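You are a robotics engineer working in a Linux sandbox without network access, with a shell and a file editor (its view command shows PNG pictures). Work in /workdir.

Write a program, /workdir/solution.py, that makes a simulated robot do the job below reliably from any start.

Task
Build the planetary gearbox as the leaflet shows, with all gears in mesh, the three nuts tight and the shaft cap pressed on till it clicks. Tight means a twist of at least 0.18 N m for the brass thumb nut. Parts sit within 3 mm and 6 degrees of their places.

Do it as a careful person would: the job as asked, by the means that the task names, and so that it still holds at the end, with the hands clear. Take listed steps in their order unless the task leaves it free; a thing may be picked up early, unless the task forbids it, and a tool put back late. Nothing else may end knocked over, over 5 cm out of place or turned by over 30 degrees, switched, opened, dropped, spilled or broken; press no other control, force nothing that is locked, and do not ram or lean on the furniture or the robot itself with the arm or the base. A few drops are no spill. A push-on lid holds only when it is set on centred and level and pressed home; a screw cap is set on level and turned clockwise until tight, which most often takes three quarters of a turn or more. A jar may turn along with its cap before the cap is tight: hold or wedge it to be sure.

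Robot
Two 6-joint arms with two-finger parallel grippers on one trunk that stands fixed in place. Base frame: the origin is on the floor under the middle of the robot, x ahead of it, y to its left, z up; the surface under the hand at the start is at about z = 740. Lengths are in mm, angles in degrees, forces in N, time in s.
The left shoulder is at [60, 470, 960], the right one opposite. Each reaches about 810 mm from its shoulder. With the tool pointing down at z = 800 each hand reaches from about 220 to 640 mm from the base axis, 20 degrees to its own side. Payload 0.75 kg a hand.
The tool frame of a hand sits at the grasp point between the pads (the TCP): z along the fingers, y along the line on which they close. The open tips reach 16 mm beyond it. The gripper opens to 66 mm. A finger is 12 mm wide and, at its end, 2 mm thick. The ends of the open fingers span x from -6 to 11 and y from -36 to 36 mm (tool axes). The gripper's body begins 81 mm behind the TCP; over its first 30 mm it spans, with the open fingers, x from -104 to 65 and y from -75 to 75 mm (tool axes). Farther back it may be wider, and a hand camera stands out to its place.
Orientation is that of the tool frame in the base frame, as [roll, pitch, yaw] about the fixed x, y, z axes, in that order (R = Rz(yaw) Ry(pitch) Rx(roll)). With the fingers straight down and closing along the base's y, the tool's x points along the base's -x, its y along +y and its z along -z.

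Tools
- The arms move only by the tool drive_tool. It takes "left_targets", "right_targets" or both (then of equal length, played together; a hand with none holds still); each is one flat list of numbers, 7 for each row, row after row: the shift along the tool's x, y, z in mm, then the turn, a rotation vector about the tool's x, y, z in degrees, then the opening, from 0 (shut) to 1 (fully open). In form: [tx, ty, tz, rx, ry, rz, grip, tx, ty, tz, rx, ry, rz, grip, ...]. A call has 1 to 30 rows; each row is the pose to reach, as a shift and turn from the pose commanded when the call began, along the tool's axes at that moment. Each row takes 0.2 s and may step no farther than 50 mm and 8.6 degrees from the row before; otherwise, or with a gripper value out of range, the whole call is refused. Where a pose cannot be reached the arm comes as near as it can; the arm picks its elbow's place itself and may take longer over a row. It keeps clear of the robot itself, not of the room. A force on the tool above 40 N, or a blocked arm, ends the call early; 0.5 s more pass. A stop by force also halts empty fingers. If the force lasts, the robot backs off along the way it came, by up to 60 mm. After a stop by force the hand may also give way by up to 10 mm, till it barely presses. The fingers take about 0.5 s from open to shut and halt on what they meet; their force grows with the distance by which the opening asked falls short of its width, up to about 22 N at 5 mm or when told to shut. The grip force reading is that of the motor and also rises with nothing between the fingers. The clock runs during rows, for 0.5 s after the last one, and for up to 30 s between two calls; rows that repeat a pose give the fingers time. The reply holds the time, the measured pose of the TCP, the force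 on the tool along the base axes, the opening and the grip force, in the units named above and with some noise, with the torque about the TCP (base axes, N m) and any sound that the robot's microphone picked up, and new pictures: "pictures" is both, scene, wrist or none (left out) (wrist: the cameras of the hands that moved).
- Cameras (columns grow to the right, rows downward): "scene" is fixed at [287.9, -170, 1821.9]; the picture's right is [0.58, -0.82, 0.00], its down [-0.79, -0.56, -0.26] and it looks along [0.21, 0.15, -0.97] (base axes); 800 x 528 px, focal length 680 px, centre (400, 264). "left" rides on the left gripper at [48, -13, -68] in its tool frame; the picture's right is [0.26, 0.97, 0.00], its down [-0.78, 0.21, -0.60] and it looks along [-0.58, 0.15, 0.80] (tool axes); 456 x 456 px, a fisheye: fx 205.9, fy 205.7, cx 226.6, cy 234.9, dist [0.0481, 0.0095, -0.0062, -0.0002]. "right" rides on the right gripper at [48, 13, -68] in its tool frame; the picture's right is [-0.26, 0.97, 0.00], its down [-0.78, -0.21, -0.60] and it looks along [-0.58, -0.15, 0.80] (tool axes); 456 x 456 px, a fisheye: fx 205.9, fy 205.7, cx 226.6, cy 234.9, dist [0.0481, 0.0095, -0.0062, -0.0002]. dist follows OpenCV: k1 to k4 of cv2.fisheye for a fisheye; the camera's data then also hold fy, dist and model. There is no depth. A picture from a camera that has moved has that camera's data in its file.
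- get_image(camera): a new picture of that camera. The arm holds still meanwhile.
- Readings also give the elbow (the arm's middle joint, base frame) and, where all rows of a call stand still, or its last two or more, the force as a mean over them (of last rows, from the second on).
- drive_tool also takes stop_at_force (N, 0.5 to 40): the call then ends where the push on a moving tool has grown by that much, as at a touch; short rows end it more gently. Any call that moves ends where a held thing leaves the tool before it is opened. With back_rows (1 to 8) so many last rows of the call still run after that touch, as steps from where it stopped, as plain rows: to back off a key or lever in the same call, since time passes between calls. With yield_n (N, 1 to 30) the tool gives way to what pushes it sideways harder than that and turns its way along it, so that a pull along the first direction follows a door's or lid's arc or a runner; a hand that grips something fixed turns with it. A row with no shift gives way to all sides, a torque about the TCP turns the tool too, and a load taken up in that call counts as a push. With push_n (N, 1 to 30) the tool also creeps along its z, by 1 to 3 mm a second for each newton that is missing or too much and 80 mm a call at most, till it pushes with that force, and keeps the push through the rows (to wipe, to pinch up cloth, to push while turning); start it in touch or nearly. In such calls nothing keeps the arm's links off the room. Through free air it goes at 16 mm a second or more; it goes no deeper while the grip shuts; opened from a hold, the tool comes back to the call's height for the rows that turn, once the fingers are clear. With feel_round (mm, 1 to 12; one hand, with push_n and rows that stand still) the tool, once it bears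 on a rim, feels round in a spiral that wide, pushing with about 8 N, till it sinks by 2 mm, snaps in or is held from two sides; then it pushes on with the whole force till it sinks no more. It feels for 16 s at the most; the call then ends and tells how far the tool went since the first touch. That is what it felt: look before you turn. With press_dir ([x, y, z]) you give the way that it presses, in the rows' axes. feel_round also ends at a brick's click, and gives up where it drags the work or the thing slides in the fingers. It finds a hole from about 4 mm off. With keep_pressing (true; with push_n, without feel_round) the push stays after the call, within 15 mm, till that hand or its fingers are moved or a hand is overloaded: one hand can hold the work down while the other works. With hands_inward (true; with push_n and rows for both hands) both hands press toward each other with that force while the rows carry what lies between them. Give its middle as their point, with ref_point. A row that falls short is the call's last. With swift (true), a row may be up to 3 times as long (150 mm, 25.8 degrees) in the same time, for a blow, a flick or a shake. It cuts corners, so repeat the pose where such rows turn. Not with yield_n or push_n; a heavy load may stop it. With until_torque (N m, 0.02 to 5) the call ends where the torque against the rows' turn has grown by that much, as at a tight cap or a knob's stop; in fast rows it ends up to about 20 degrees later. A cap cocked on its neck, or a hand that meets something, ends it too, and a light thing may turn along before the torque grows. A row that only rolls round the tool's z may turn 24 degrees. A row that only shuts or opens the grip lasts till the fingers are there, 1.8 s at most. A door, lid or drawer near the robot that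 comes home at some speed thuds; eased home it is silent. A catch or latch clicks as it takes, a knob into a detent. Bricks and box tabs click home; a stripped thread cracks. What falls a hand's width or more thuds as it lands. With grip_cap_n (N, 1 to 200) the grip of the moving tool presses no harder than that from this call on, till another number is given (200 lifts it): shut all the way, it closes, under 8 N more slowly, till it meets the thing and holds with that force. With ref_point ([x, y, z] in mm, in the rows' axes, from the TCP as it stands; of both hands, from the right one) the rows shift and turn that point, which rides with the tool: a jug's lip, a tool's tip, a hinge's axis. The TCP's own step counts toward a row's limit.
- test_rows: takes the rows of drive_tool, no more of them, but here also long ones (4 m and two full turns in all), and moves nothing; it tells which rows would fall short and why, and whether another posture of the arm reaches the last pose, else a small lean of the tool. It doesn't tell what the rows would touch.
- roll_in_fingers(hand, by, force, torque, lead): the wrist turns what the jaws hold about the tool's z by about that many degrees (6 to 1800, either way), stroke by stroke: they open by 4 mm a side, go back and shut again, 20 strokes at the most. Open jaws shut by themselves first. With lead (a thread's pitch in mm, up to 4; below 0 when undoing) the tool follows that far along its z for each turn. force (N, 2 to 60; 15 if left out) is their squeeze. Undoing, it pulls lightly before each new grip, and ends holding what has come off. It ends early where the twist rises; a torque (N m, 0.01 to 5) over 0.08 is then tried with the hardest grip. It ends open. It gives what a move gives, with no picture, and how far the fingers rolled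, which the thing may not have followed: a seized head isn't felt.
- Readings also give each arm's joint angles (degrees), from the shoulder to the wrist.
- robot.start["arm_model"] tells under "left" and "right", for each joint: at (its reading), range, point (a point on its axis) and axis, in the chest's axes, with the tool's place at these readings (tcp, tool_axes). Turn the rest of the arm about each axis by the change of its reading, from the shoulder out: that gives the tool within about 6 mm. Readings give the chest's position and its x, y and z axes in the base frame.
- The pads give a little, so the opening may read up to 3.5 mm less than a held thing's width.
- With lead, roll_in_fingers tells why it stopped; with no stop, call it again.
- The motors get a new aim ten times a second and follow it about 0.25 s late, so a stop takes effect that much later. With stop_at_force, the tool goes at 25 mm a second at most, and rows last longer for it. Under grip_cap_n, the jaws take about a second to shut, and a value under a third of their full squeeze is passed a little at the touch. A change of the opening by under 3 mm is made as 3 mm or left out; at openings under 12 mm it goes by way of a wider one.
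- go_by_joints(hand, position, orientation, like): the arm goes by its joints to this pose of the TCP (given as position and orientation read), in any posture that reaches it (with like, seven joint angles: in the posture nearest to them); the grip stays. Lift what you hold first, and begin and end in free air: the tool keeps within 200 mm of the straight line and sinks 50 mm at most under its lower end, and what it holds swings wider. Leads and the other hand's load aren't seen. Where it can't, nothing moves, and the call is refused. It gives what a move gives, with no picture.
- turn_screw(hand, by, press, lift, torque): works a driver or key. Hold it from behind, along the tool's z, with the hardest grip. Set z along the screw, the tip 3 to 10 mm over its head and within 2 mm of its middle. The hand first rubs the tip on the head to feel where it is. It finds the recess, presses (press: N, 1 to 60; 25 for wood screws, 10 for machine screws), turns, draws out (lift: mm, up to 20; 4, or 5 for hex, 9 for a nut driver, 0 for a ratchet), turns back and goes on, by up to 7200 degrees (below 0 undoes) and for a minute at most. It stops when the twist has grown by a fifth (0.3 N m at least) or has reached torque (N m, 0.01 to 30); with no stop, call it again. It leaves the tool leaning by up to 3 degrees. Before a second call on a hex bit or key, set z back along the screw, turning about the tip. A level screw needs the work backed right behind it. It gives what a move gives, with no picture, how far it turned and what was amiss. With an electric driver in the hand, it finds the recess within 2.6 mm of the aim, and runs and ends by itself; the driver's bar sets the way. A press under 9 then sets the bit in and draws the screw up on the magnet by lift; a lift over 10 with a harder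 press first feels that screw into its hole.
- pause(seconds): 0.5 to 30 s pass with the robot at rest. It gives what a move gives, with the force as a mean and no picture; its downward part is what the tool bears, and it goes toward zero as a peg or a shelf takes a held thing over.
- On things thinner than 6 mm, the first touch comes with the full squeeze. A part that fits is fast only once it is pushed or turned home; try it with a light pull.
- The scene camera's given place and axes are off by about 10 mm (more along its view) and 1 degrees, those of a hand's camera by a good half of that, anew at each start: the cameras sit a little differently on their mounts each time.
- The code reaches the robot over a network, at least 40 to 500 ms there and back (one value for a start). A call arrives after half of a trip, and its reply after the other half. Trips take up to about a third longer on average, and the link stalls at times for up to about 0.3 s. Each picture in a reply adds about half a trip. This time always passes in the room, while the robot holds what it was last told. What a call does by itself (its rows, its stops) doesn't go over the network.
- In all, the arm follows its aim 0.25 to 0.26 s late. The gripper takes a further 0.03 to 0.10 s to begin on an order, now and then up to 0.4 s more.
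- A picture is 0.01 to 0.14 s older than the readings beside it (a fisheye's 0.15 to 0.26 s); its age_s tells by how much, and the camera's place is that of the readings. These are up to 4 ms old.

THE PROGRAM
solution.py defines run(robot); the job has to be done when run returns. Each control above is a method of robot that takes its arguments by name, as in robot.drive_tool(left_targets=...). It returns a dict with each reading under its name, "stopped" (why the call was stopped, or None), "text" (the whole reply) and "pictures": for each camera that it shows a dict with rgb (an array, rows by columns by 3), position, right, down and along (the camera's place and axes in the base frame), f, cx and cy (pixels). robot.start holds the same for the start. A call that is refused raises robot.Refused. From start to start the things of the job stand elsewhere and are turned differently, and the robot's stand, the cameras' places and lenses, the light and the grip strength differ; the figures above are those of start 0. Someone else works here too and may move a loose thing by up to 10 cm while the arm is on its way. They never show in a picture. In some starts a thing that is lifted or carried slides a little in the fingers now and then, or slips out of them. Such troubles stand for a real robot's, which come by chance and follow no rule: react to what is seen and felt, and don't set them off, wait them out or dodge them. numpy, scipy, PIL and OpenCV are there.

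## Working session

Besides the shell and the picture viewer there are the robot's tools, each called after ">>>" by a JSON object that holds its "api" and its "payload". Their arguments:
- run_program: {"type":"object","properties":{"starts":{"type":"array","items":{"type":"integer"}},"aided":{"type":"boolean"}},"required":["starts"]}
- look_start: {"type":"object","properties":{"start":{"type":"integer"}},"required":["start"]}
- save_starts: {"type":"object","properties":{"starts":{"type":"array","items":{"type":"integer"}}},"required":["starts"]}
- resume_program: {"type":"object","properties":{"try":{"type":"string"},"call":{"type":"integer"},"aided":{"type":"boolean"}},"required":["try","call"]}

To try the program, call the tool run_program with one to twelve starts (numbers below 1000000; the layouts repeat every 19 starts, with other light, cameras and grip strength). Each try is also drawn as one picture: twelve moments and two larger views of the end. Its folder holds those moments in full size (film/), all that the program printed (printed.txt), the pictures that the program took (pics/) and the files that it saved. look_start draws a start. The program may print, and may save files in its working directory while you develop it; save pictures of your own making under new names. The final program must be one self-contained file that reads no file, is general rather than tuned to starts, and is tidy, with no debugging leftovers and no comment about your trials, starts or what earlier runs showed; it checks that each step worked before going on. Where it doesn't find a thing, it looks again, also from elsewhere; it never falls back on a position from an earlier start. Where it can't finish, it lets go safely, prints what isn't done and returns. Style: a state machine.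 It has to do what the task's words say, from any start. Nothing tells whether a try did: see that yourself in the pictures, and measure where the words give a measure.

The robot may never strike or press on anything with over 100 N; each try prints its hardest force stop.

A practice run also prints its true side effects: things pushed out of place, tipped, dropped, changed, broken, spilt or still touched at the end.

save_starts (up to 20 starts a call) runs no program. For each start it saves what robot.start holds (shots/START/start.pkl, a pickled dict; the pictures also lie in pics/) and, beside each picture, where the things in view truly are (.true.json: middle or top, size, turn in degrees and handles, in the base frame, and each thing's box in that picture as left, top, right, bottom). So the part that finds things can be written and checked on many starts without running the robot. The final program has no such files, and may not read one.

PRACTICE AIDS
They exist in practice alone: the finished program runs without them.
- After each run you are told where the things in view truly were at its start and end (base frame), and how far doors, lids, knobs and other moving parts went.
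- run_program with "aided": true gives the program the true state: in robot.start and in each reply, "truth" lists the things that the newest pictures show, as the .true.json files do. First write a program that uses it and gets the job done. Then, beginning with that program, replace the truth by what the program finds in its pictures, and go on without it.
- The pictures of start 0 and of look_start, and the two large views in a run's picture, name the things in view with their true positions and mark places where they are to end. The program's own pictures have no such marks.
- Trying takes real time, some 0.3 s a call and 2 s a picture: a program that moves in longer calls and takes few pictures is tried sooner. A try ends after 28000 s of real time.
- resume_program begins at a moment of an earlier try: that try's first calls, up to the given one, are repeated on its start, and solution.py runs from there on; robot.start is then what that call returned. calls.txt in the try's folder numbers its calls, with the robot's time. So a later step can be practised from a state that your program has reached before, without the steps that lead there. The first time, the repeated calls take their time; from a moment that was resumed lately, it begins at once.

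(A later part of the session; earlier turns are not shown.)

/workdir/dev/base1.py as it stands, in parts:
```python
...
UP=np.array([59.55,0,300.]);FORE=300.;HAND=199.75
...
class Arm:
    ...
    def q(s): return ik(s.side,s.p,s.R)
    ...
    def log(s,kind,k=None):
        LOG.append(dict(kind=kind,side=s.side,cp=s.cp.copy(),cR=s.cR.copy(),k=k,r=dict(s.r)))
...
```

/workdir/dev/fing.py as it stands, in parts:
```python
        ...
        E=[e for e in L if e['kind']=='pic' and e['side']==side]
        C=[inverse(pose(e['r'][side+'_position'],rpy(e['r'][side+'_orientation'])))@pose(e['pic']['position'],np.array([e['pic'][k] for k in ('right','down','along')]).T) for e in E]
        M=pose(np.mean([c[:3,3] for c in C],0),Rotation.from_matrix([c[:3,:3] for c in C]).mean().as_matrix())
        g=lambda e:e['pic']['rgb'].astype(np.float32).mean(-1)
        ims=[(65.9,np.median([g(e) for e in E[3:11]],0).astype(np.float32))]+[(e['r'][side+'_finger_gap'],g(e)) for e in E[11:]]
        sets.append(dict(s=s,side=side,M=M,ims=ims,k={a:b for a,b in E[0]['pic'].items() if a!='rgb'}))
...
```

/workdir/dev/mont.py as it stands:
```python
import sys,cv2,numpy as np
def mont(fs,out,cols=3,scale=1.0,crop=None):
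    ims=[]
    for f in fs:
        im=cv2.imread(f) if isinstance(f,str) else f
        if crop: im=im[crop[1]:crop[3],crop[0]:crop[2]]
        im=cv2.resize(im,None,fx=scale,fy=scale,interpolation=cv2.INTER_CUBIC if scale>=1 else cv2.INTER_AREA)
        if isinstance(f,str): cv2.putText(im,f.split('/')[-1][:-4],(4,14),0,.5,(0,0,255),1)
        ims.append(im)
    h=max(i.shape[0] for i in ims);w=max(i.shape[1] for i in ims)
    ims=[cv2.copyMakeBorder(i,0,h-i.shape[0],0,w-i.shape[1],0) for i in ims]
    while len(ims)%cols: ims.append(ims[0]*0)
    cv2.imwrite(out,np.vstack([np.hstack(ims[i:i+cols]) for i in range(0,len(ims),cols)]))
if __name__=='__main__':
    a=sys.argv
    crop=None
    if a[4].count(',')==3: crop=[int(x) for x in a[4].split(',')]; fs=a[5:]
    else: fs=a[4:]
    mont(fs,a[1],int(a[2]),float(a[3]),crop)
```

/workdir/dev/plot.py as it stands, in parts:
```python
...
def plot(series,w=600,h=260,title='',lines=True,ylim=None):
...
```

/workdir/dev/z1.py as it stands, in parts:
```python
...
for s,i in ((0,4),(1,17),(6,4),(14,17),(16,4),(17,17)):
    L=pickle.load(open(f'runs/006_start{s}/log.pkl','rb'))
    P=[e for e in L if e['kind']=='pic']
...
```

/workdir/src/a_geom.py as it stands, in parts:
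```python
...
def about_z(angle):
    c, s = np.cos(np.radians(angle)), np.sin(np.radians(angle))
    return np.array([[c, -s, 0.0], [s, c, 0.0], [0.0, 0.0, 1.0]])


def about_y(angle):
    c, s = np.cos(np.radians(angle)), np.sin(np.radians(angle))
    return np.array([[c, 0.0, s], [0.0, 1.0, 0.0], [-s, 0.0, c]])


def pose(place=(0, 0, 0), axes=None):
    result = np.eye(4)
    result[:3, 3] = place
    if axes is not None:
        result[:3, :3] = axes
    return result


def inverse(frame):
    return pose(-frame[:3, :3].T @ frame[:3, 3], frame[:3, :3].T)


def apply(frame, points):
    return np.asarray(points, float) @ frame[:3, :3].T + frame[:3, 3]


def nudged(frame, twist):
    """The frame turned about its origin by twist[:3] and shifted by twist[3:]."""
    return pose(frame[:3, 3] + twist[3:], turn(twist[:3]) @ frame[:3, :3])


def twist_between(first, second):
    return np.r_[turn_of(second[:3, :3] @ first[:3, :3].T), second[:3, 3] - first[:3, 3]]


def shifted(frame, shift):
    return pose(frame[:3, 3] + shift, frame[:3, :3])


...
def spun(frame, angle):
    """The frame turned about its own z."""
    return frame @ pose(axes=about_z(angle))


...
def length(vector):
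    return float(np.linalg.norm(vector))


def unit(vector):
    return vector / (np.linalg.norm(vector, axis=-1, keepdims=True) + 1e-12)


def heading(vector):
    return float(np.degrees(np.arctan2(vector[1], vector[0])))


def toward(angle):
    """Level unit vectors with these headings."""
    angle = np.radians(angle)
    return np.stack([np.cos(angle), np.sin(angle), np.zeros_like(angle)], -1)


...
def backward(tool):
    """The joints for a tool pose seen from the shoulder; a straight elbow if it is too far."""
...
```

View /workdir/v/a.png

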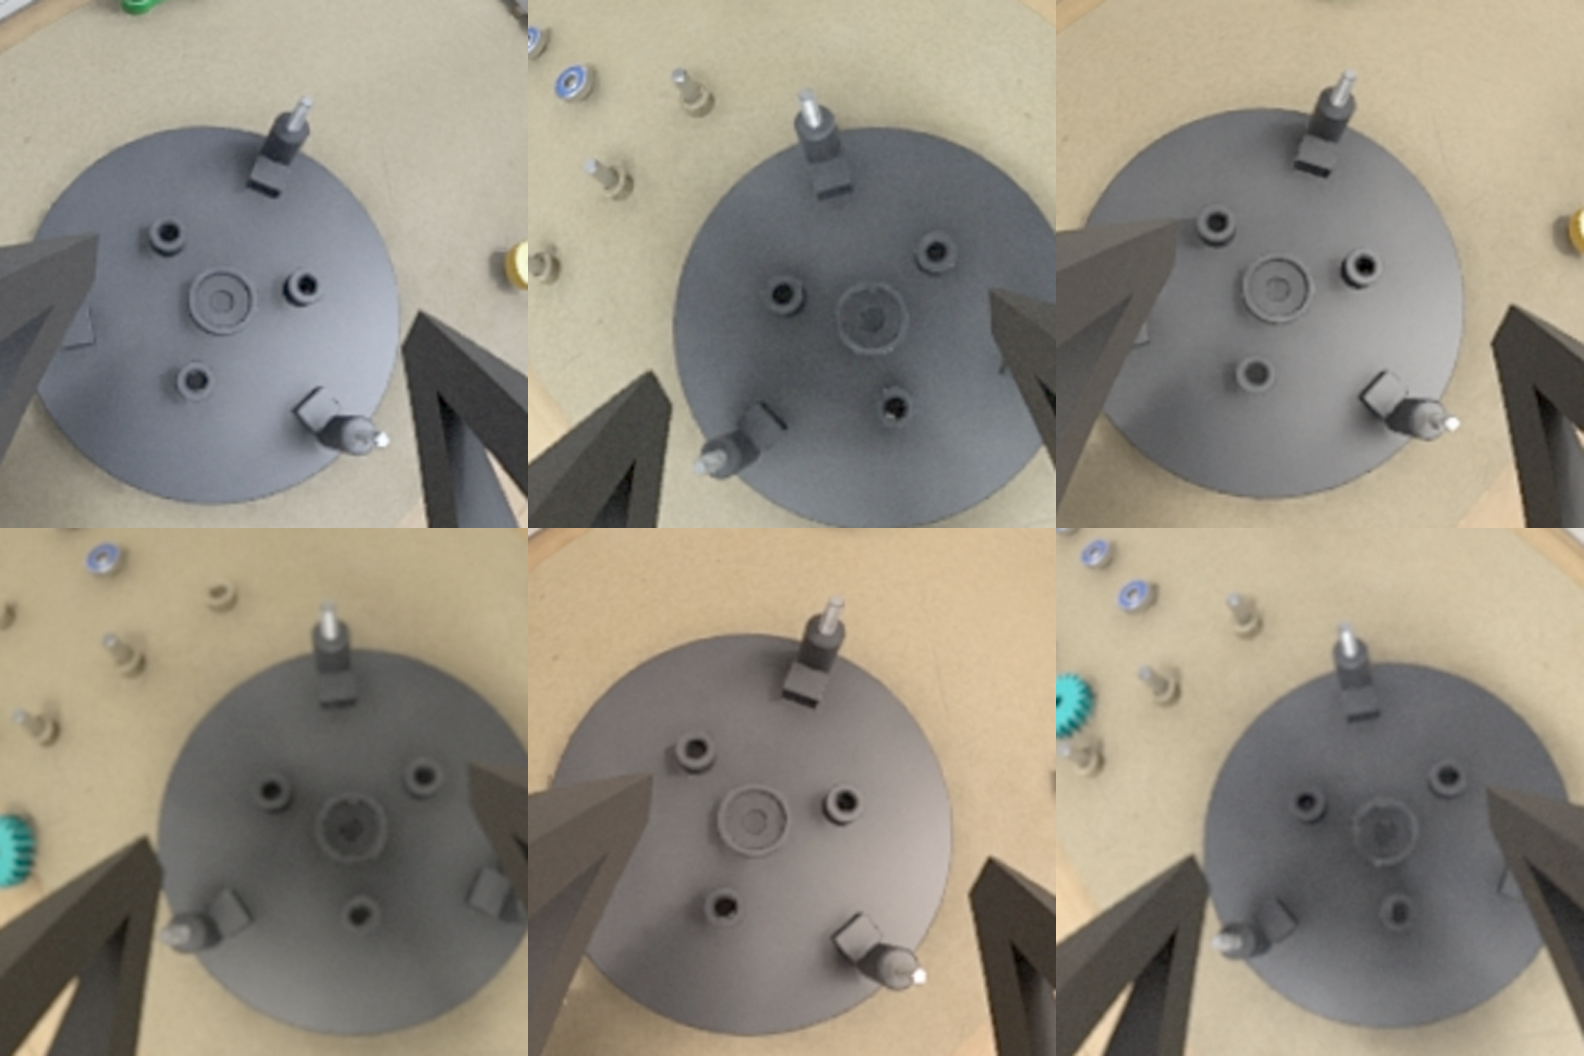

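```bash
cd /workdir; cat > src/b_vision.py <<'E'


# --------------------------------------------------------------------------------------
# Pictures of a hand camera, and fitting the edges of a known shape to them
# --------------------------------------------------------------------------------------
FIELD_OF_VIEW = 62.0
FINGER_BODY = np.array([(-2, 0, 16), (8, 0, 16), (-2, 2, 16), (8, 2, 16), (18, 25, -36), (25, 34, -42),
                        (29, 34, -52), (30, 6, -50), (20, 4, -25), (-27, 6.7, -50), (-27, 30, -50),
                        (-34, 8, -72), (-34, 34, -72), (28, 8, -66), (28, 34, -66)], float)
HUES = {"light": (0.33, 0.34, 0.33), "teal": (-1.0, 0.5, 0.5), "yellow": (0.5, 0.5, -1.3), "red": (1.0, -1.0, 0.0),
        "blue": (-0.7, -0.3, 1.0), "green": (-0.7, 1.0, -0.3), "white": (0.0, 0.0, 1.0)}


class Lens:
    """A fisheye lens."""

    def __init__(self, picture):
        self.focal = np.array([picture["f"], picture["fy"]])
        self.centre = np.array([picture["cx"], picture["cy"]])
        self.dist = picture["dist"]
        rows, columns = np.indices(picture["rgb"].shape[:2])
        self.inside = self.rays(np.dstack([columns, rows]))[..., 2] > np.cos(np.radians(FIELD_OF_VIEW))
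        self.inside[:3] = self.inside[-3:] = self.inside[:, :3] = self.inside[:, -3:] = False

    def stretch(self, angle):
        square, k = angle * angle, self.dist
        return 1 + square * (k[0] + square * (k[1] + square * (k[2] + square * k[3])))

    def project(self, points):
        aside = np.hypot(points[..., 0], points[..., 1]) + 1e-9
        angle = np.minimum(np.arctan2(aside, points[..., 2]), 1.7)
        return (angle * self.stretch(angle) / aside)[..., None] * points[..., :2] * self.focal + self.centre

    def rays(self, pixels):
        flat = (pixels - self.centre) / self.focal
        angle = bent = np.linalg.norm(flat, axis=-1, keepdims=True) + 1e-9
        for _ in range(6):
            angle = bent / self.stretch(angle)
        return np.concatenate([np.sin(angle) * flat / bent, np.cos(angle)], -1)


def sample(image, pixels, smooth=True):
    """The image's values at these pixels, which may have any shape."""
    flat = pixels.reshape(-1, 2).astype(np.float32)
    padded = np.resize(flat, (len(flat) // 1024 + 1, 1024, 2)) if len(flat) else np.zeros((1, 1, 2), np.float32)
    values = cv2.remap(image, padded, None, cv2.INTER_LINEAR if smooth else cv2.INTER_NEAREST)
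    return values.reshape(-1, *image.shape[2:])[:len(flat)].reshape(pixels.shape[:-1] + image.shape[2:])


class Shot:
    """A picture with the joints and the opening at that moment, and where its camera was."""

    def __init__(self, rgb, lens, joints, gap):
        self.rgb, self.lens, self.joints, self.gap = rgb.astype(np.float32), lens, joints, gap
        self.camera = self.mount = self.free = None
        self.planes = {}

    def locate(self, camera, mount):
        """Set the camera's pose in the room and on the tool, and mask the fingers."""
        self.camera, self.mount = camera, mount
        hidden = np.uint8(~self.lens.inside)
        for side in (-1, 1):
            body = apply(inverse(mount), (FINGER_BODY + (0, self.gap / 2, 0)) * (1, side, 1))
            along = np.linspace(0, 1, 12)[:, None, None, None]
            pixels = self.lens.project((body[:, None] * along + body[None] * (1 - along)).reshape(-1, 3))
            cv2.fillConvexPoly(hidden, cv2.convexHull(np.int32(np.round(pixels))), 1)
        self.free = ndimage.distance_transform_edt(hidden == 0).astype(np.float32)

    @property
    def tool(self):
        return self.camera @ inverse(self.mount)

    @property
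    def eye(self):
        return self.camera[:3, 3]

    def plane(self, hue):
        if hue not in self.planes:
            self.planes[hue] = self.rgb @ np.float32(HUES[hue])
        return self.planes[hue]

    def pixels(self, points):
        return self.lens.project((points - self.eye) @ self.camera[:3, :3])

    def sees(self, points, margin=2.0):
        return sample(self.free, self.pixels(np.asarray(points, float))) > margin

    def on_level(self, pixels, height):
        """Where the rays through these pixels meet a level plane."""
        rays = self.lens.rays(np.asarray(pixels, float)) @ self.camera[:3, :3].T
        return self.eye + rays * (height - self.eye[2]) / np.minimum(rays[..., 2:], -0.02)


def level_grid(middle, reach, step):
    """Points of a level square; rows run along y, columns along x."""
    line = np.arange(-reach, reach + step / 2, step)
    return np.dstack([*np.meshgrid(line, line), np.zeros((len(line), len(line)))]) + middle


def hidden_by(drums, eye, points):
    """Which points the upright drums (x, y, low, high, radius) hide from the eye."""
    if not len(drums):
        return np.zeros(len(points), bool)
    drums, way = np.asarray(drums, float), (eye - points)[:, None]
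    rise = np.where(abs(way[..., 2]) < 1e-6, 1e-6, way[..., 2])
    ends = [(drums[:, k] + inset - points[:, 2:]) / rise for k, inset in ((2, 0.3), (3, -0.3))]
    first, last = np.maximum(np.minimum(*ends), 0), np.minimum(np.maximum(*ends), 1)
    offset = points[:, None, :2] - drums[:, :2]
    nearest = np.clip(-(offset * way[..., :2]).sum(-1) / ((way[..., :2] ** 2).sum(-1) + 1e-9), first, last)
    apart = np.linalg.norm(offset + nearest[..., None] * way[..., :2], axis=-1)
    return ((first < last) & (apart < drums[:, 4] - 0.3)).any(1)


class Shape:
    """The edges of a thing in its own frame.

    An edge point holds: place (3), direction (3), outward (3), the drop to the lower rim that
    makes the outline on the near side, the step (1: brighter inside, -1: darker, 0: either)
    and the hue in which it shows.
    """

    def __init__(self):
        self.points = np.zeros((0, 12))
        self.walls, self.solids = [], []

    def add(self, places, directions, outward, step, hue="light", drop=0.0):
        tail = np.tile([drop, step, list(HUES).index(hue)], (len(places), 1))
        self.points = np.vstack([self.points, np.hstack([places, np.broadcast_to(directions, places.shape),
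                                                         np.broadcast_to(outward, places.shape), tail])])
        return self

    def rim(self, middle, radius, step, hue="light", drop=0.0, arc=(0, 360), spacing=1.2):
        count = int(np.clip(np.radians(arc[1] - arc[0]) * radius / spacing, 6, 160))
        angles = arc[0] + (arc[1] - arc[0]) * (np.arange(count) + 0.5) / count
        return self.add(middle + radius * toward(angles), toward(angles + 90), toward(angles), step, hue, drop)

    def line(self, start, end, outward, step, hue="light", drop=0.0, spacing=1.5):
        start, end = np.array(start, float), np.array(end, float)
        along = np.linspace(0, 1, max(2, int(length(end - start) / spacing)))[:, None]
        return self.add(start + along * (end - start), unit(end - start), np.array(outward, float), step, hue, drop)

    def wall(self, middle, radius, drop, step, hue="light"):
        """The two straight outlines of an upright drum whose top is at the middle."""
        self.walls.append((np.array(middle, float), radius, drop, step, hue))
        return self

    def solid(self, middle, radius, drop):
        self.solids.append((middle[0], middle[1], middle[2] - drop, middle[2], radius))
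        return self

    def seen_from(self, eye):
        """The edge points that show from this place."""
        view = Shape()
        view.points = self.points.copy()
        near = ((eye - self.points[:, :3]) * self.points[:, 6:9]).sum(1) > 0
        view.points[:, 2] -= near * self.points[:, 9]
        for middle, radius, drop, step, hue in self.walls:
            apart = length((eye - middle)[:2])
            if apart > 3 * radius:
                for side in (-1, 1):
                    outward = toward(heading(eye - middle) + side * np.degrees(np.arccos(radius / apart)))
                    top = middle + radius * outward
                    view.line(top - UP, top - (drop - 1) * UP, outward, step, hue)
        return view.points[~hidden_by(self.solids, eye, view.points[:, :3])]


def edge_profiles(shot, edges, frame, reach):
    """Pixels and normals of the edges, and the steepness of the picture across each of them.

    The frame leads from the edges' own axes to those of the camera.
    """
    places = apply(frame, edges[:, :3])
    pixels = shot.lens.project(places)
    along = unit(shot.lens.project(places + 0.1 * edges[:, 3:6] @ frame[:3, :3].T) - pixels)
    normals = along[:, ::-1] * (1, -1)
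    outward = shot.lens.project(places + 0.1 * edges[:, 6:9] @ frame[:3, :3].T) - pixels
    normals = normals * np.where((outward * normals).sum(1) < 0, -1, 1)[:, None]
    across = np.arange(-reach - 3, reach + 3.1, 0.5)
    spots = (pixels[:, None, None] + across[:, None, None] * normals[:, None, None]
             + np.array([-0.7, 0.7])[:, None] * along[:, None, None])
    values = np.zeros(spots.shape[:2], np.float32)
    for index in np.unique(edges[:, 11]):
        chosen = edges[:, 11] == index
        values[chosen] = sample(shot.plane(list(HUES)[int(index)]), spots[chosen]).mean(-1)
    slope = -2 * ndimage.gaussian_filter1d(values, 1.6, axis=1, order=1)[:, 5:-5]
    return pixels, normals, np.where(edges[:, 10:11] == 0, abs(slope), slope * edges[:, 10:11])


def match_edges(shot, edges, frame, reach):
    """For each edge point: the pixel where it truly shows, the normal there, and a weight."""
    pixels, normals, slope = edge_profiles(shot, edges, frame, reach)
    across = (np.arange(slope.shape[1]) - (slope.shape[1] - 1) / 2) / 2
    before, here, after = slope[:, :-2], slope[:, 1:-1], slope[:, 2:]
    merit = np.where((here >= before) & (here > after), here, 0) * np.exp(-(across[1:-1] / reach) ** 2)
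    best = np.arange(len(edges)), merit.argmax(1)
    bend = np.minimum(before[best] - 2 * here[best] + after[best], -1e-6)
    shift = across[1:-1][best[1]] + np.clip((before[best] - after[best]) / (4 * bend), -0.3, 0.3)
    weights = np.where(merit[best] > 0, np.clip((here[best] - 1.0) / 8.0, 0, 1), 0)
    return pixels + shift[:, None] * normals, normals, weights


def edge_equations(shot, edges, frame, reach):
    """Rows that tie a twist of the edges' frame (in its own axes) to how far each edge is off."""
    found, normals, weights = match_edges(shot, edges, frame, reach)
    places = apply(frame, edges[:, :3])
    pixels = shot.lens.project(places)
    slopes = np.stack([((shot.lens.project(places + 0.05 * frame[:3, k]) - pixels) * normals).sum(1) / 0.05
                       for k in range(3)], 1)
    return np.hstack([np.radians(np.cross(edges[:, :3], slopes)), slopes]), ((found - pixels) * normals).sum(1), weights


class Fit:
    """A fitted pose, what the edges tell of its twist, and the share of the edges that matched."""

    def __init__(self, frame, information, share, count):
        self.frame, self.information, self.share, self.count = frame, information, share, count


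def own_twist(first, second):
    """The twist from one frame to another in the axes of the first."""
    return twist_between(np.eye(4), inverse(first) @ second)


def fit_edges(views, frame, spread, reaches, expected=None):
    """Move the frame till its edges lie on those of the pictures.

    views(frame) lists (shot, camera pose, edges); spread says how far each part of the
    twist may be from the expected frame; reaches says how many pixels to search, round by round.
    """
    expected = frame if expected is None else expected
    prior = np.diag(1.0 / np.square(spread))
    fit = Fit(frame, np.zeros((6, 6)), 0.0, 0)
    for reach in reaches:
        parts = [edge_equations(shot, edges, inverse(camera) @ fit.frame, reach)
                 for shot, camera, edges in views(fit.frame) if len(edges)]
        if not parts:
            return Fit(fit.frame, np.zeros((6, 6)), 0.0, 0)
        rows, misses, weights = (np.concatenate(column) for column in zip(*parts))
        twist, pull = np.zeros(6), prior @ own_twist(fit.frame, expected)
        for width in (reach, reach / 2, max(reach / 4, 0.5), max(reach / 5, 0.4)):
            trusted = weights / (1 + ((misses - rows @ twist) / width) ** 2) ** 2
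            information = (rows * trusted[:, None]).T @ rows
            twist = np.linalg.solve(information + prior, rows.T @ (trusted * misses) + pull)
        matched = (weights > 0.1) & (abs(misses - rows @ twist) < 0.8)
        fit = Fit(fit.frame @ nudged(np.eye(4), twist), information, float(matched.mean()), int(matched.sum()))
    return fit


def edges_in_view(shot, shape, frame, others=()):
    """The edges of a placed shape that neither the fingers nor the other drums hide."""
    edges = shape.seen_from(apply(inverse(frame), shot.eye))
    places = apply(frame, edges[:, :3])
    return edges[shot.sees(places, 3.5) & ~hidden_by(others, shot.eye, places)]


def fit_shape(shots, shape, frame, spread, reaches=(4, 2.5, 1.5, 1.5), others=(), expected=None):
    return fit_edges(lambda now: [(shot, shot.camera, edges_in_view(shot, shape, now, others)) for shot in shots],
                     frame, spread, reaches, expected)


def edge_strength(shot, shape, frame, others=()):
    """How well the picture bears out the shape's edges at this very pose."""
    edges = edges_in_view(shot, shape, frame, others)
    if len(edges) < 8:
        return 0.0
    return float(np.clip(edge_profiles(shot, edges, inverse(shot.camera) @ frame, 1)[2].max(1), -8, 12).mean())


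def finger_edges(gap, eye):
    """The edges of both fingers in the tool frame that stand out against the room."""
    shape = Shape()
    for side in (-1, 1):
        def at(x, y, z):
            return x, side * (y + gap / 2), z
        if side * eye[1] < gap / 2 - 6:
            shape.line(at(-3.0, 0.15, 13.4), at(-25.1, 6.33, -46.7), (-1, 0, 0), -1, spacing=2.7)
        shape.line(at(0.2, -0.12, 16), at(5.8, -0.12, 16), (0, 0, 1), -1, spacing=0.9)
        shape.line(at(8.18, 3.16, 13.4), at(16.8, 22.67, -30.8), (0.5, side, 0), -1, spacing=2.0)
    return shape.points


def fit_mount(shots, given):
    """Where the camera truly sits on the tool, from the fingers in pictures with several openings."""
    steps = np.arange(-24, 25, 2.0)
    shifts = np.stack(np.meshgrid(steps, steps, steps), -1).reshape(-1, 3)
    score = np.zeros(len(shifts))
    for shot in shots:
        edges = finger_edges(shot.gap, given[:3, 3])[::3]
        normals = edge_profiles(shot, edges, inverse(given), 1)[1]
        pixels = shot.lens.project((edges[:, :3] - given[:3, 3] - shifts[:, None]) @ given[:3, :3])
        soft = np.log(cv2.GaussianBlur(shot.plane("light"), (0, 0), 2) + 10)
        score += (sample(soft, pixels + 4 * normals) - sample(soft, pixels - 4 * normals)).mean(1)
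    mount = shifted(given, shifts[score.argmax()])

    def views(tool):
        result = []
        for shot in shots:
            edges = finger_edges(shot.gap, (inverse(tool) @ mount)[:3, 3])
            pixels = shot.lens.project(apply(inverse(mount) @ tool, edges[:, :3]))
            result.append((shot, mount, edges[sample(np.uint8(shot.lens.inside), pixels, False) > 0]))
        return result
    fit = fit_edges(views, np.eye(4), (0.7, 0.7, 0.7, 10, 10, 10), (6, 4, 3, 2, 2))
    fit.frame = inverse(fit.frame) @ mount
    return fit
E
cat > src/c_parts.py <<'E'


# --------------------------------------------------------------------------------------
# The kit. The base's frame lies in the middle of the top of its disc, x toward a socket.
# --------------------------------------------------------------------------------------
DISC_LEVEL = 758.0
BOARD, TABLE = -10.0, -18.0
DISC_RADIUS = 86.0
SOCKET_TOP, POST_TOP, STUD_TOP, LEDGE_TOP, POCKET_TOP = 12.0, 34.0, 54.0, 12.0, 8.0
SOCKETS = 36.0 * toward(np.array([0.0, 120.0, 240.0]))
POSTS = 76.0 * toward(np.array([60.0, 180.0, 300.0]))


def base_shape(outline=True, sockets=(0, 1, 2), pocket=True, ledges=True, posts=True):
    shape = Shape()
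    if outline:
        shape.rim(np.zeros(3), DISC_RADIUS, -1, drop=-BOARD)
    for index, socket in enumerate(SOCKETS + SOCKET_TOP * UP):
        shape.solid(socket, 7.5, SOCKET_TOP)
        if index in sockets:
            shape.rim(socket, 4.2, -1).rim(socket, 7.5, 1, spacing=2.5)
    if pocket:
        shape.rim(POCKET_TOP * UP, 14.0, 1, spacing=3).rim(POCKET_TOP * UP, 11.2, -1, spacing=3)
    for post in POSTS:
        shape.solid(post + POST_TOP * UP, 7.5, POST_TOP).solid(post + STUD_TOP * UP, 3.0, STUD_TOP)
        if posts:
            shape.wall(post + POST_TOP * UP, 7.5, POST_TOP - LEDGE_TOP, -1)
            shape.rim(post + POST_TOP * UP, 7.5, 0, spacing=2).rim(post + STUD_TOP * UP, 3.0, 1, "white")
        if ledges:
            out, aside = unit(post), np.cross(UP, unit(post))
            front = 57.0 * out + LEDGE_TOP * UP
            shape.line(front - 6 * aside, front + 6 * aside, -out, 1)
    return shape


def find_disc(shot):
    """The middle of the dark disc as a picture of a roughly known camera shows it, or None."""
    grid = level_grid(np.r_[shot.on_level(shot.lens.centre, DISC_LEVEL)[:2], DISC_LEVEL], 400, 4.0)
    pixels = shot.pixels(grid)
    valid = np.float32((sample(shot.free, pixels) > 3) & (np.linalg.norm(grid - shot.eye, axis=-1) < 600))
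    shade = np.log(sample(cv2.GaussianBlur(shot.plane("light"), (0, 0), 1.0), pixels) + 15) * valid
    offsets = level_grid(np.zeros(3), 128, 4.0)
    apart = np.linalg.norm(offsets, axis=-1)
    sector = (np.arctan2(offsets[..., 1], offsets[..., 0]) % (2 * np.pi) * 8 / (2 * np.pi)).astype(int)

    def mean(area):
        kernel = np.float32(area) / area.sum()
        seen = cv2.filter2D(valid, -1, kernel, borderType=cv2.BORDER_CONSTANT)
        total = cv2.filter2D(shade, -1, kernel, borderType=cv2.BORDER_CONSTANT)
        return np.where(seen > 0.4, total / np.maximum(seen, 0.1), np.nan)
    best = 0.25, None, None
    for scale in (0.88, 1.0, 1.14):
        radius = scale * DISC_RADIUS
        steps = np.array([mean((sector == k) & (apart > radius + 3) & (apart < radius + 22))
                          - mean((sector == k) & (apart < radius - 3) & (apart > radius - 30)) for k in range(8)])
        score = np.sort(np.where(np.isnan(steps), 0.1, steps), axis=0)[:5].mean(0)
        if score.max() > best[0]:
            best = score.max(), grid[np.unravel_index(score.argmax(), score.shape)], scale
    return None if best[1] is None else shot.eye + (best[1] - shot.eye) / best[2]


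def find_base(shot):
    """The base's pose in a picture of a roughly known camera, or None."""
    middle = find_disc(shot)
    if middle is None:
        return None
    disc = fit_shape([shot], base_shape(True, (), False, False, False), pose(middle), (4, 4, 0.01, 30, 30, 30),
                     (10, 8, 5, 3, 2)).frame
    details = base_shape(outline=False)
    angles = np.arange(-60, 60, 2.0)
    best = angles[np.argmax([edge_strength(shot, details, spun(disc, angle)) for angle in angles])]
    fit = fit_shape([shot], base_shape(), spun(disc, best), (4, 4, 4, 30, 30, 30), (3, 2.5, 2, 1.5, 1.5))
    return fit if fit.share > 0.45 and fit.count > 100 else None
E
cat > dev/lib.py <<'E'
import sys,pickle,time,glob,os
sys.path.insert(0,'/workdir/dev')
for f in sorted(glob.glob('/workdir/src/[a-y]_*.py')): exec(compile(open(f).read(),f,'exec'))
from mont import mont
np.set_printoptions(precision=2,suppress=True,linewidth=200)
def rpy(o): return Rotation.from_euler('xyz',o,degrees=True).as_matrix()
def campose(p): return pose(p['position'],Rotation.from_matrix(np.array([p[k] for k in ('right','down','along')]).T).as_matrix())
SHO={'left':np.array([60,470,960.]),'right':np.array([60,-470,960.])}
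def old_shots(run,side):
    L=pickle.load(open(run+'/log.pkl','rb'))
    E=[e for e in L if e['kind']=='pic' and e['side']==side and e['cam']==side]
    C=[inverse(pose(e['r'][side+'_position'],rpy(e['r'][side+'_orientation'])))@campose(e['pic']) for e in E]
    M=pose(np.mean([c[:3,3] for c in C],0),Rotation.from_matrix([c[:3,:3] for c in C]).mean().as_matrix())
    lens=Lens(E[0]['pic']); S=[]
    for e in E:
        s=Shot(e['pic']['rgb'],lens,backward(shifted(campose(e['pic'])@inverse(M),-SHO[side])),e['r'][side+'_finger_gap']); s.read=campose(e['pic'])@inverse(M); s.e=e; S.append(s)
    return S,M
def draw(shot,items=(),scale=2,crop=None,gam=.65,mask=False,text=''):
    """items: list of point arrays (world) or (shape,frame)"""
    im=(255*(np.clip(shot.rgb[...,::-1],0,255)/255)**gam).astype(np.uint8)
    if mask: im[(shot.free>0)&(shot.free<1.5)]=(255,0,255)
    x0,y0,x1,y1=(0,0,456,456)
    if crop is not None:
        c=shot.pixels(np.array(crop[0],float)).round().astype(int); h=crop[1]; c=np.clip(c,h,456-h); x0,y0,x1,y1=c[0]-h,c[1]-h,c[0]+h,c[1]+h
    im=cv2.resize(im[y0:y1,x0:x1],None,fx=scale,fy=scale,interpolation=cv2.INTER_CUBIC)
    cols=[(0,0,255),(0,255,0),(255,0,255),(0,255,255),(255,255,0)]
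    for k,it in enumerate(items):
        P=apply(it[1],edges_in_view(shot,*it)[:,:3]) if isinstance(it,tuple) else np.atleast_2d(it)
        for u in shot.pixels(P):
            p=((u-(x0,y0)+.5)*scale-.5); cv2.circle(im,(int(p[0]*8),int(p[1]*8)),7,cols[k%5],-1,cv2.LINE_AA,3)
    cv2.putText(im,str(text),(4,14),0,.5,(0,255,255),1)
    return im
E
cat > dev/t1.py <<'E'
from lib import *
ims=[];out={}
for s in (0,1,6,14,16,17):
    for side in ('left','right'):
        S,M=old_shots(f'runs/006_start{s}',side); t=time.time()
        f=fit_mount([S[3],S[4],S[11],S[12]],M); t1=time.time()-t
        line=f'{s} {side} {twist_between(M,f.frame)} {f.share:.2f} {t1:.1f}s |'
        for i in range(7):
            S[i].locate(S[i].read@f.frame,f.frame); t=time.time(); b=find_base(S[i])
            line+=' --' if b is None else f' {b.share:.2f}/{b.count}'
            if i==3 and b is not None and s in (0,14,17): ims.append(draw(S[i],[(base_shape(),b.frame)],1.15,mask=True))
        print(line,round(time.time()-t,2))
mont(ims,'v/a.png',3,1)
E
cd /workdir; python3 dev/t1.py
```

```text
0 left [-0.22  0.05 -0.09  0.21  5.   -4.2 ] 0.96 0.2s | 0.64/319 0.70/225 -- 0.70/301 -- -- 0.62/321 0.27
0 right [  0.12  -0.48  -0.2    3.75   1.54 -12.82] 0.97 0.2s | 0.59/223 0.76/175 0.58/303 0.71/306 0.76/312 0.68/253 0.64/316 0.26
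1 left [ 0.09  0.16 -0.38 -8.48 -0.17 -1.83] 0.92 0.2s | 0.54/283 -- 0.54/280 0.60/263 0.56/235 0.54/204 0.56/274 0.26
1 right [-0.08 -0.28  0.83  6.63 -0.43  6.62] 0.98 0.2s | 0.60/298 0.69/216 0.61/318 0.74/328 0.72/310 0.68/263 0.68/352 0.26
6 left [-0.51  0.17 -0.56 -5.   -1.08 -1.2 ] 0.96 0.1s | 0.62/279 0.63/177 -- -- -- -- 0.59/297 0.27
6 right [ 0.16  0.04  0.66  5.14  3.13 -1.31] 0.98 0.1s | 0.58/304 0.64/192 0.61/319 0.76/335 0.77/327 0.70/263 0.63/320 0.28
14 left [-0.35 -0.29 -0.43 -4.77 -4.32 -6.39] 0.93 0.2s | 0.62/323 0.75/206 0.63/326 0.72/304 0.68/286 -- 0.62/310 0.28
14 right [ 0.45 -0.15 -0.22  0.36 -5.58 -4.66] 0.95 0.2s | -- 0.52/166 0.56/292 0.63/282 0.70/286 0.66/245 0.56/284 0.28
16 left [ 0.13  0.09 -0.09 -1.25 -1.53  1.63] 0.95 0.2s | 0.64/332 0.73/219 0.61/316 0.67/291 0.66/283 -- 0.61/308 0.28
16 right [ 0.04  0.37  0.11 -1.47 -4.73 10.16] 0.95 0.2s | -- 0.66/229 0.68/356 0.73/324 0.71/306 0.70/283 0.69/355 0.27
17 left [-0.63  0.06 -0.52 -9.99  7.04  6.72] 0.94 0.2s | 0.67/349 -- -- 0.68/319 0.69/288 -- 0.65/321 0.26
17 right [  0.13   0.22  -0.3    6.85   0.25 -10.51] 0.97 0.1s | 0.58/233 0.60/188 0.59/305 0.65/283 0.72/292 0.64/256 0.59/302 0.27
```

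View /workdir/v/a.png

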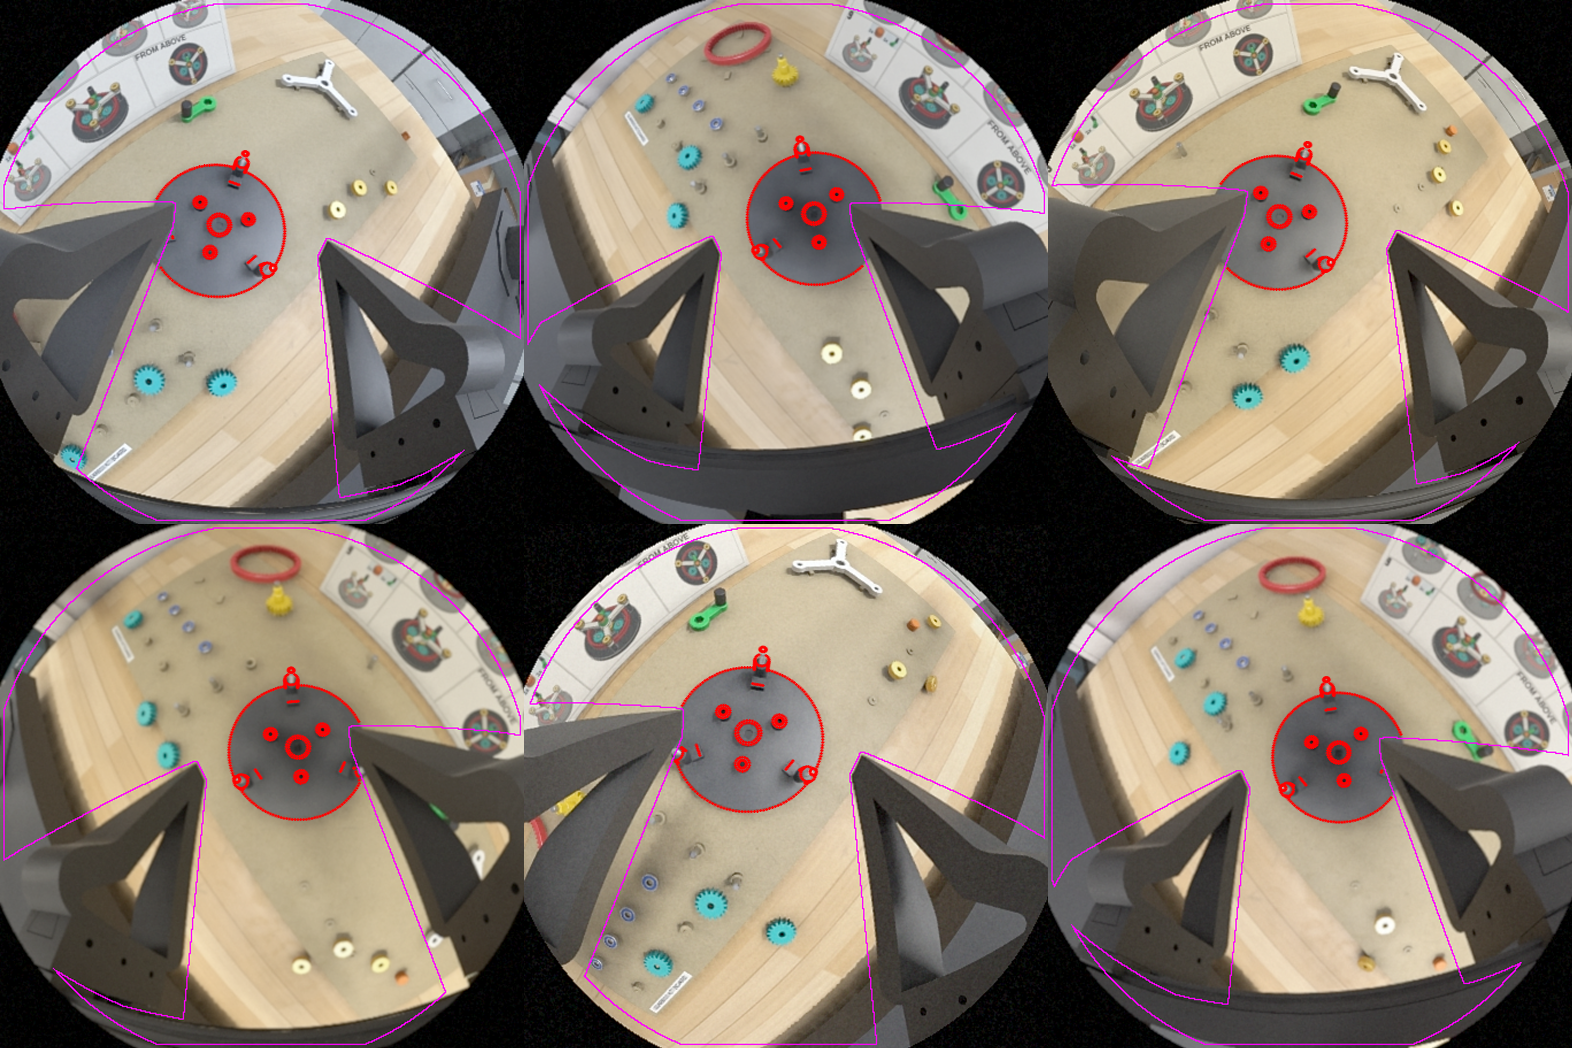

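```bash
cd /workdir; python3 - <<'E'
import re
s=open('src/b_vision.py').read()
s=s.replace("""FINGER_BODY = np.array([(-2, 0, 16), (8, 0, 16), (-2, 2, 16), (8, 2, 16), (18, 25, -36), (25, 34, -42),
                        (29, 34, -52), (30, 6, -50), (20, 4, -25), (-27, 6.7, -50), (-27, 30, -50),
                        (-34, 8, -72), (-34, 34, -72), (28, 8, -66), (28, 34, -66)], float)""","""FINGER_BODY = np.array([(-2, 0, 16), (8, 0, 16), (-2, 2, 16), (8, 2, 16), (18, 25, -36), (24, 31, -46),
                        (27, 31, -54), (29, 6, -50), (18, 5, -36), (-27, 6.7, -50), (-27, 28, -50),
                        (-34, 8, -72), (-34, 30, -72), (28, 8, -66), (28, 30, -66)], float)
GRIPPER_BAR = np.array([(x, y, z) for x, z in ((28, -68), (-34, -68), (28, -85)) for y in (-75, 75)], float)""")
s=s.replace("""        self.inside = self.rays(np.dstack([columns, rows]))[..., 2] > np.cos(np.radians(FIELD_OF_VIEW))""","""        self.field = self.rays(np.dstack([columns, rows])).astype(np.float32)
        self.inside = self.field[..., 2] > np.cos(np.radians(FIELD_OF_VIEW))""")
s=s.replace("""        hidden = np.uint8(~self.lens.inside)
""","""        rays = self.lens.field @ np.float32(mount[:3, :3].T)
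        hidden = np.uint8(~self.lens.inside | (rays[..., 2] * (mount[0, 3] - BAR[0]) < -rays[..., 0] * (BAR[1] - mount[2, 3])))
""")
s=s.replace("GRIPPER_BAR = np.array([(x, y, z) for x, z in ((28, -68), (-34, -68), (28, -85)) for y in (-75, 75)], float)","BAR = (-20.0, -66.0)")
open('src/b_vision.py','w').write(s)
E
cat > dev/t2.py <<'E'
from lib import *
# collect base fits in old runs; find the gripper bar's edge
out=[];rows=[]
for s in (0,1,6,14,16,17):
    for side in ('left','right'):
        S,M=old_shots(f'runs/006_start{s}',side)
        f=fit_mount([S[3],S[4],S[11],S[12]],M)
        for x in S: x.locate(x.read@f.frame,f.frame); x.base=None; del x.e
        for i in range(7): S[i].base=find_base(S[i])
        im=np.median([x.plane('light') for x in S[3:11]],0); sd=np.std([x.plane('light') for x in S[:11]],0)
        col=int(S[0].lens.project(apply(inverse(f.frame),[0,0,-60.]))[0]); p=np.percentile([x.plane('light')[:,col] for x in S[3:11]],70,axis=0)
        v=300+np.argmin(np.diff(p[300:452])); r=f.frame[:3,:3]@S[0].lens.rays(np.array([col,v+.5]))
        rows.append((f.frame[0,3],f.frame[2,3],r[2]/r[0])); print(s,side,v,np.round(rows[-1],2))
        for x in S: x.planes={}; x.rgb=x.rgb.astype(np.uint8)
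        out.append((s,side,S,M,f))
R=np.array(rows); print(np.linalg.lstsq(np.c_[-R[:,2],np.ones(len(R))],R[:,1]-R[:,2]*R[:,0],rcond=None))
pickle.dump(out,open('dev/old.pkl','wb'))
E
python3 dev/t2.py
```

```text
0 left 440 [ 47.51 -71.54   0.03]
0 right 389 [ 50.97 -80.53  -0.2 ]
1 left 450 [ 38.61 -68.96   0.07]
1 right 388 [ 54.08 -60.5   -0.21]
6 left 427 [ 42.21 -68.48  -0.03]
6 right 448 [ 52.44 -68.85   0.06]
14 left 432 [ 42.35 -73.54  -0.  ]
14 right 437 [ 47.91 -71.72   0.02]
16 left 450 [ 45.9  -65.49   0.07]
16 right 446 [ 46.04 -56.99   0.05]
17 left 386 [ 37.26 -60.55  -0.21]
17 right 406 [ 54.19 -78.08  -0.13]
(array([ 42.16, -68.46]), array([510.09]), np.int32(2), array([3.47, 0.37]))
```

```bash
cd /workdir; sed -i 's/BAR = (-20.0, -66.0)/BAR = (10.0, -71.3)/' src/b_vision.py
cat > dev/t3.py <<'E'
from lib import *
from scipy.optimize import least_squares
from scipy.sparse import lil_matrix
D=pickle.load(open('dev/old.pkl','rb'))
V=[]
for k,(s,side,S,M,f) in enumerate(D):
    for i,x in enumerate(S[:7]):
        x.rgb=x.rgb.astype(np.float32); x.locate(x.camera,x.mount)
        if x.base is not None and x.base.share>.55 and i>=2: V.append([k,x,inverse(x.camera)@x.base.frame])
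names='R drop sockz hole sockr pockz pocko pocki postR postr postz studz studr ledgeR ledgez'.split()
g=np.array([86,10,12,4.2,7.5,8,14,11.2,76,7.5,34,54,3,57,12.])
def shape(g):
    R,drop,sz,hr,sr,pz,po,pi,PR,pr,pzz,stz,str_,lR,lz=g
    sh=Shape(); ids=[]
    def mark(n): ids.extend([n]*(len(sh.points)-len(ids)))
    def rim(m,r,st,n,hue='light',drop=0):
        a=(np.arange(n)+.5)*360/n; sh.add(m+r*toward(a),toward(a+90),toward(a),st,hue,drop)
    rim(np.zeros(3),R,-1,120,drop=drop); mark(0)
    for so in SOCKETS: rim(so+sz*UP,hr,-1,16);mark(1); rim(so+sz*UP,sr,1,16);mark(2)
    rim(pz*UP,po,1,24);mark(3);rim(pz*UP,pi,-1,24);mark(4)
    for p in POSTS/76:
        rim(p*PR+pzz*UP,pr,0,16);mark(5);rim(p*PR+stz*UP,str_,1,12,'white');mark(6)
        a=np.cross(UP,p); sh.line(p*lR+lz*UP-6*a,p*lR+lz*UP+6*a,-p,1,spacing=1.4);mark(7)
    return sh,np.array(ids)
def pts(g,eye):
    sh,ids=shape(g); P=sh.points.copy(); near=((eye-P[:,:3])*P[:,6:9]).sum(1)>0; P[:,2]-=near*P[:,9]
    W=[]
    for p in POSTS/76*g[8]:
        ap=max(length((eye-p)[:2]),20)
        for sd in (-1,1):
            o=toward(heading(eye-p)+sd*np.degrees(np.arccos(g[9]/ap)))
            for z in np.linspace(14,31,8): W.append(np.r_[p+g[9]*o+z*UP,UP,o,0,-1,0])
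    return np.vstack([P,W]),np.r_[ids,[8]*len(W)]
sol=base_shape().solids
K=np.zeros((12,3))
def proj(x,k,X): return (x.lens.project(X)-x.lens.centre)*(1+k[0]/100)+x.lens.centre+k[1:]
for it in range(5):
    n=15+36+6*len(V); H=np.zeros((n,n)); b=np.zeros(n); res=[];idl=[]
    for j,(k,x,F) in enumerate(V):
        eye=inverse(F)[:3,3]; P,ids=pts(g,eye); ok=(sample(x.free,x.lens.project(apply(F,P[:,:3])))>3.5)&~hidden_by(sol,eye,P[:,:3])
        found,nr,w=match_edges(x,P[ok],F,2.5 if it<2 else 1.8)
        def r(g,kk,F): return ((proj(x,kk,apply(F,pts(g,eye)[0][ok,:3] if g is not None else P[ok,:3]))-found)*nr).sum(1)
        r0=r(None,K[k],F); J=[(r(g+.05*e,K[k],F)-r0)/.05 for e in np.eye(15)]+[(r(None,K[k]+.05*e,F)-r0)/.05 for e in np.eye(3)]+[(r(None,K[k],F@nudged(np.eye(4),.02*e))-r0)/.02 for e in np.eye(6)]
        J=np.array(J).T; w=w/(1+(r0/(.8 if it<2 else .4))**2)**2; I=np.r_[:15,15+3*k:18+3*k,51+6*j:57+6*j]
        H[np.ix_(I,I)]+=(J*w[:,None]).T@J; b[I]-=J.T@(w*r0); res+=list(r0[w>.02]); idl+=list(ids[ok][w>.02])
    pr=np.r_[[.01]*15,[float(sys.argv[1])]*36,[1e-4]*(n-51)]; b[15:51]-=pr[15:51]*K.ravel()
    d=np.linalg.solve(H+np.diag(pr),b); g+=d[:15]; K+=d[15:51].reshape(12,3)
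    for j,v in enumerate(V): v[2]=v[2]@nudged(np.eye(4),d[51+6*j:57+6*j])
    res=np.array(res);idl=np.array(idl)
print(dict(zip(names,g.round(2).tolist()))); print([round(float(np.median(abs(res[idl==i]))),2) for i in range(9)]); print(K.T)
E
python3 dev/t3.py 1e4; python3 dev/t3.py 0.05
```

```text
{'R': 87.17, 'drop': 8.66, 'sockz': 12.85, 'hole': 4.06, 'sockr': 7.82, 'pockz': 9.28, 'pocko': 14.64, 'pocki': 11.83, 'postR': 75.2, 'postr': 7.78, 'postz': 33.17, 'studz': 53.09, 'studr': 2.21, 'ledgeR': 55.51, 'ledgez': 11.02}
[0.08, 0.27, 0.21, 0.21, 0.31, 0.42, 0.3, 0.12, 0.16]
[[-0.  0. -0. -0. -0. -0. -0. -0. -0.  0. -0.  0.]
 [-0.  0. -0. -0. -0.  0. -0.  0. -0. -0. -0. -0.]
 [-0.  0. -0. -0. -0.  0. -0.  0. -0.  0. -0. -0.]]
{'R': 87.23, 'drop': 8.55, 'sockz': 12.9, 'hole': 4.02, 'sockr': 7.79, 'pockz': 9.31, 'pocko': 14.61, 'pocki': 11.83, 'postR': 75.24, 'postr': 7.78, 'postz': 33.36, 'studz': 53.21, 'studr': 2.21, 'ledgeR': 55.55, 'ledgez': 11.0}
[0.08, 0.28, 0.22, 0.21, 0.29, 0.43, 0.31, 0.12, 0.17]
[[-0.25  0.08 -1.23 -0.16 -0.39  0.01 -1.34 -0.04 -0.78  0.16 -1.54  0.29]
 [-0.96  0.34 -0.25 -0.75 -0.56  0.13 -1.58  0.31 -0.94 -1.09 -1.78 -0.79]
 [-0.65  0.13  0.06 -0.63  0.02  0.12 -0.22  0.27 -0.33  0.8  -0.35 -0.25]]
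```

```bash
cd /workdir; cat > dev/t4.py <<'E'
from lib import *
from plot import *
def lever(q):
    up=about_y(q[1]); fo=up@about_y(q[2]); to=fo@about_z(q[3])@about_y(q[4])
    return np.array([(up@UPPER_ARM)[0]/300,fo[0,2],to[0,2]])
R=[]
for s in (0,1,6,14,16,17):
    L=pickle.load(open(f'runs/006_start{s}/log.pkl','rb'))
    for side in ('left','right'):
        E=[e for e in L if e['kind']=='rows' and e['side']==side]
        Q=[backward(pose(np.array(e['r'][side+'_position'])-SHO[side],rpy(e['r'][side+'_orientation']))) for e in E]
        A=[backward(pose(e['cp']-SHO[side],e['cR'])) for e in E]
        for i in range(1,len(E)): R.append(np.r_[s+.5*(side=='right'),Q[i]-A[i],Q[i]-Q[i-1],lever(Q[i])])
R=np.array(R); ims=[]
for j in range(6):
    m=abs(R[:,7+j])>1; sg=np.sign(R[m,7+j]); X=np.c_[np.ones(m.sum()),R[m,13:],sg]; y=R[m,1+j]
    c=np.linalg.lstsq(X,y,rcond=None)[0]; r=y-X@c
    print(j,c,r.std().round(2),'per arm h',np.array([np.mean((r*sg)[R[m,0]==k]) for k in np.unique(R[:,0])]),'b',np.array([np.mean(r[R[m,0]==k]) for k in np.unique(R[:,0])]))
    ims.append(plot([(np.clip(R[:,7+j],-20,20),R[:,1+j])],400,260,str(j),False))
grid(ims,3,'v/a.png')
st=pickle.load(open('shots/3/start.pkl','rb')); print(st['arm_model']['left'], [k for k in st])
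E
python3 dev/t4.py
```

```text
0 [-0.45  0.19  0.25  0.24 -0.19] 0.21 per arm h [-0.   -0.02  0.02 -0.02  0.14 -0.05 -0.01  0.1  -0.16  0.01 -0.03  0.02] b [-0.02 -0.02  0.09 -0.03  0.12 -0.02  0.07 -0.13  0.07 -0.09 -0.01  0.02]
1 [-1.28  1.09  0.95  0.29 -0.75] 0.22 per arm h [ 0.01  0.03 -0.03 -0.07 -0.02 -0.01  0.04  0.11  0.01 -0.   -0.   -0.07] b [-0.    0.05  0.01 -0.07 -0.07 -0.02  0.05 -0.05  0.15  0.   -0.08  0.03]
2 [ 0.65 -0.81 -0.08 -0.3  -0.42] 0.35 per arm h [-0.21  0.08  0.03 -0.02  0.09 -0.06 -0.04  0.12 -0.03 -0.04  0.1  -0.03] b [ 0.29 -0.08 -0.1  -0.02  0.18  0.02 -0.01 -0.19 -0.12 -0.07  0.11  0.04]
3 [ 0.03 -0.02  0.05 -0.53  0.1 ] 1.08 per arm h [ 0.25  0.16 -0.37 -0.03 -0.34  0.12  0.01  0.13 -0.19 -0.05  0.18  0.04] b [-1.03  0.79 -0.34  0.46 -0.34  0.21 -0.72  0.7  -0.34  0.76 -0.77  0.59]
4 [-0.52  0.57  0.19  0.38 -0.16] 0.28 per arm h [-0.03  0.05 -0.06  0.08 -0.02  0.02 -0.1   0.06 -0.16 -0.08  0.01  0.2 ] b [-0.11  0.    0.06  0.01 -0.08 -0.07  0.07  0.07  0.22  0.05 -0.01 -0.2 ]
5 [ 0.17  0.07 -0.21  0.27 -0.19] 0.9 per arm h [ 0.2   0.1  -0.33 -0.16 -0.32  0.16  0.2  -0.06 -0.03 -0.03  0.04  0.16] b [ 0.65 -0.6   0.22 -0.39  0.25 -0.29  0.63 -0.31  0.22 -0.4   0.53 -0.52]
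{'at': [52.18, 18.4, 0.0, 70.82, 0.14, 92.03, 51.92], 'range': [[-175.0, 175.0], [-104.0, 70.0], [0.0, 0.0], [2.0, 178.0], [-175.0, 175.0], [-105.0, 126.0], [-175.0, 175.0]], 'point': [[60.0, 470.0, -48.1], [60.0, 470.0, 0.0], [60.0, 470.0, 0.0], [152.7, 350.6, 265.9], [275.3, 192.6, 268.6], [336.6, 113.6, 270.0], [335.0, 115.2, 165.3]], 'axis': [[0.0, 0.0, -1.0], [0.79, 0.6131, 0.0], [0.0, 0.0, 0.0], [0.79, 0.6131, 0.0], [-0.6131, 0.7899, -0.0137], [0.79, 0.6131, -0.0024], [0.0151, -0.0157, 0.9998]], 'slides': [False, False, False, False, False, False, False], 'tcp': [333.7, 116.7, 70.3], 'tool_axes': [[-0.9999, 0.0037, 0.0144], [0.0039, 0.9999, 0.0156], [-0.0143, 0.0157, -0.9998]]} ['stopped', 'text', 't', 'left_position', 'left_orientation', 'left_force', 'left_ft_torque', 'left_finger_gap', 'left_grasp_force', 'left_joint angles', 'left_elbow', 'right_position', 'right_orientation', 'right_force', 'right_ft_torque', 'right_finger_gap', 'right_grasp_force', 'right_joint angles', 'right_elbow', 'chest position', 'chest axes', 'pictures', 'arm_model']
```

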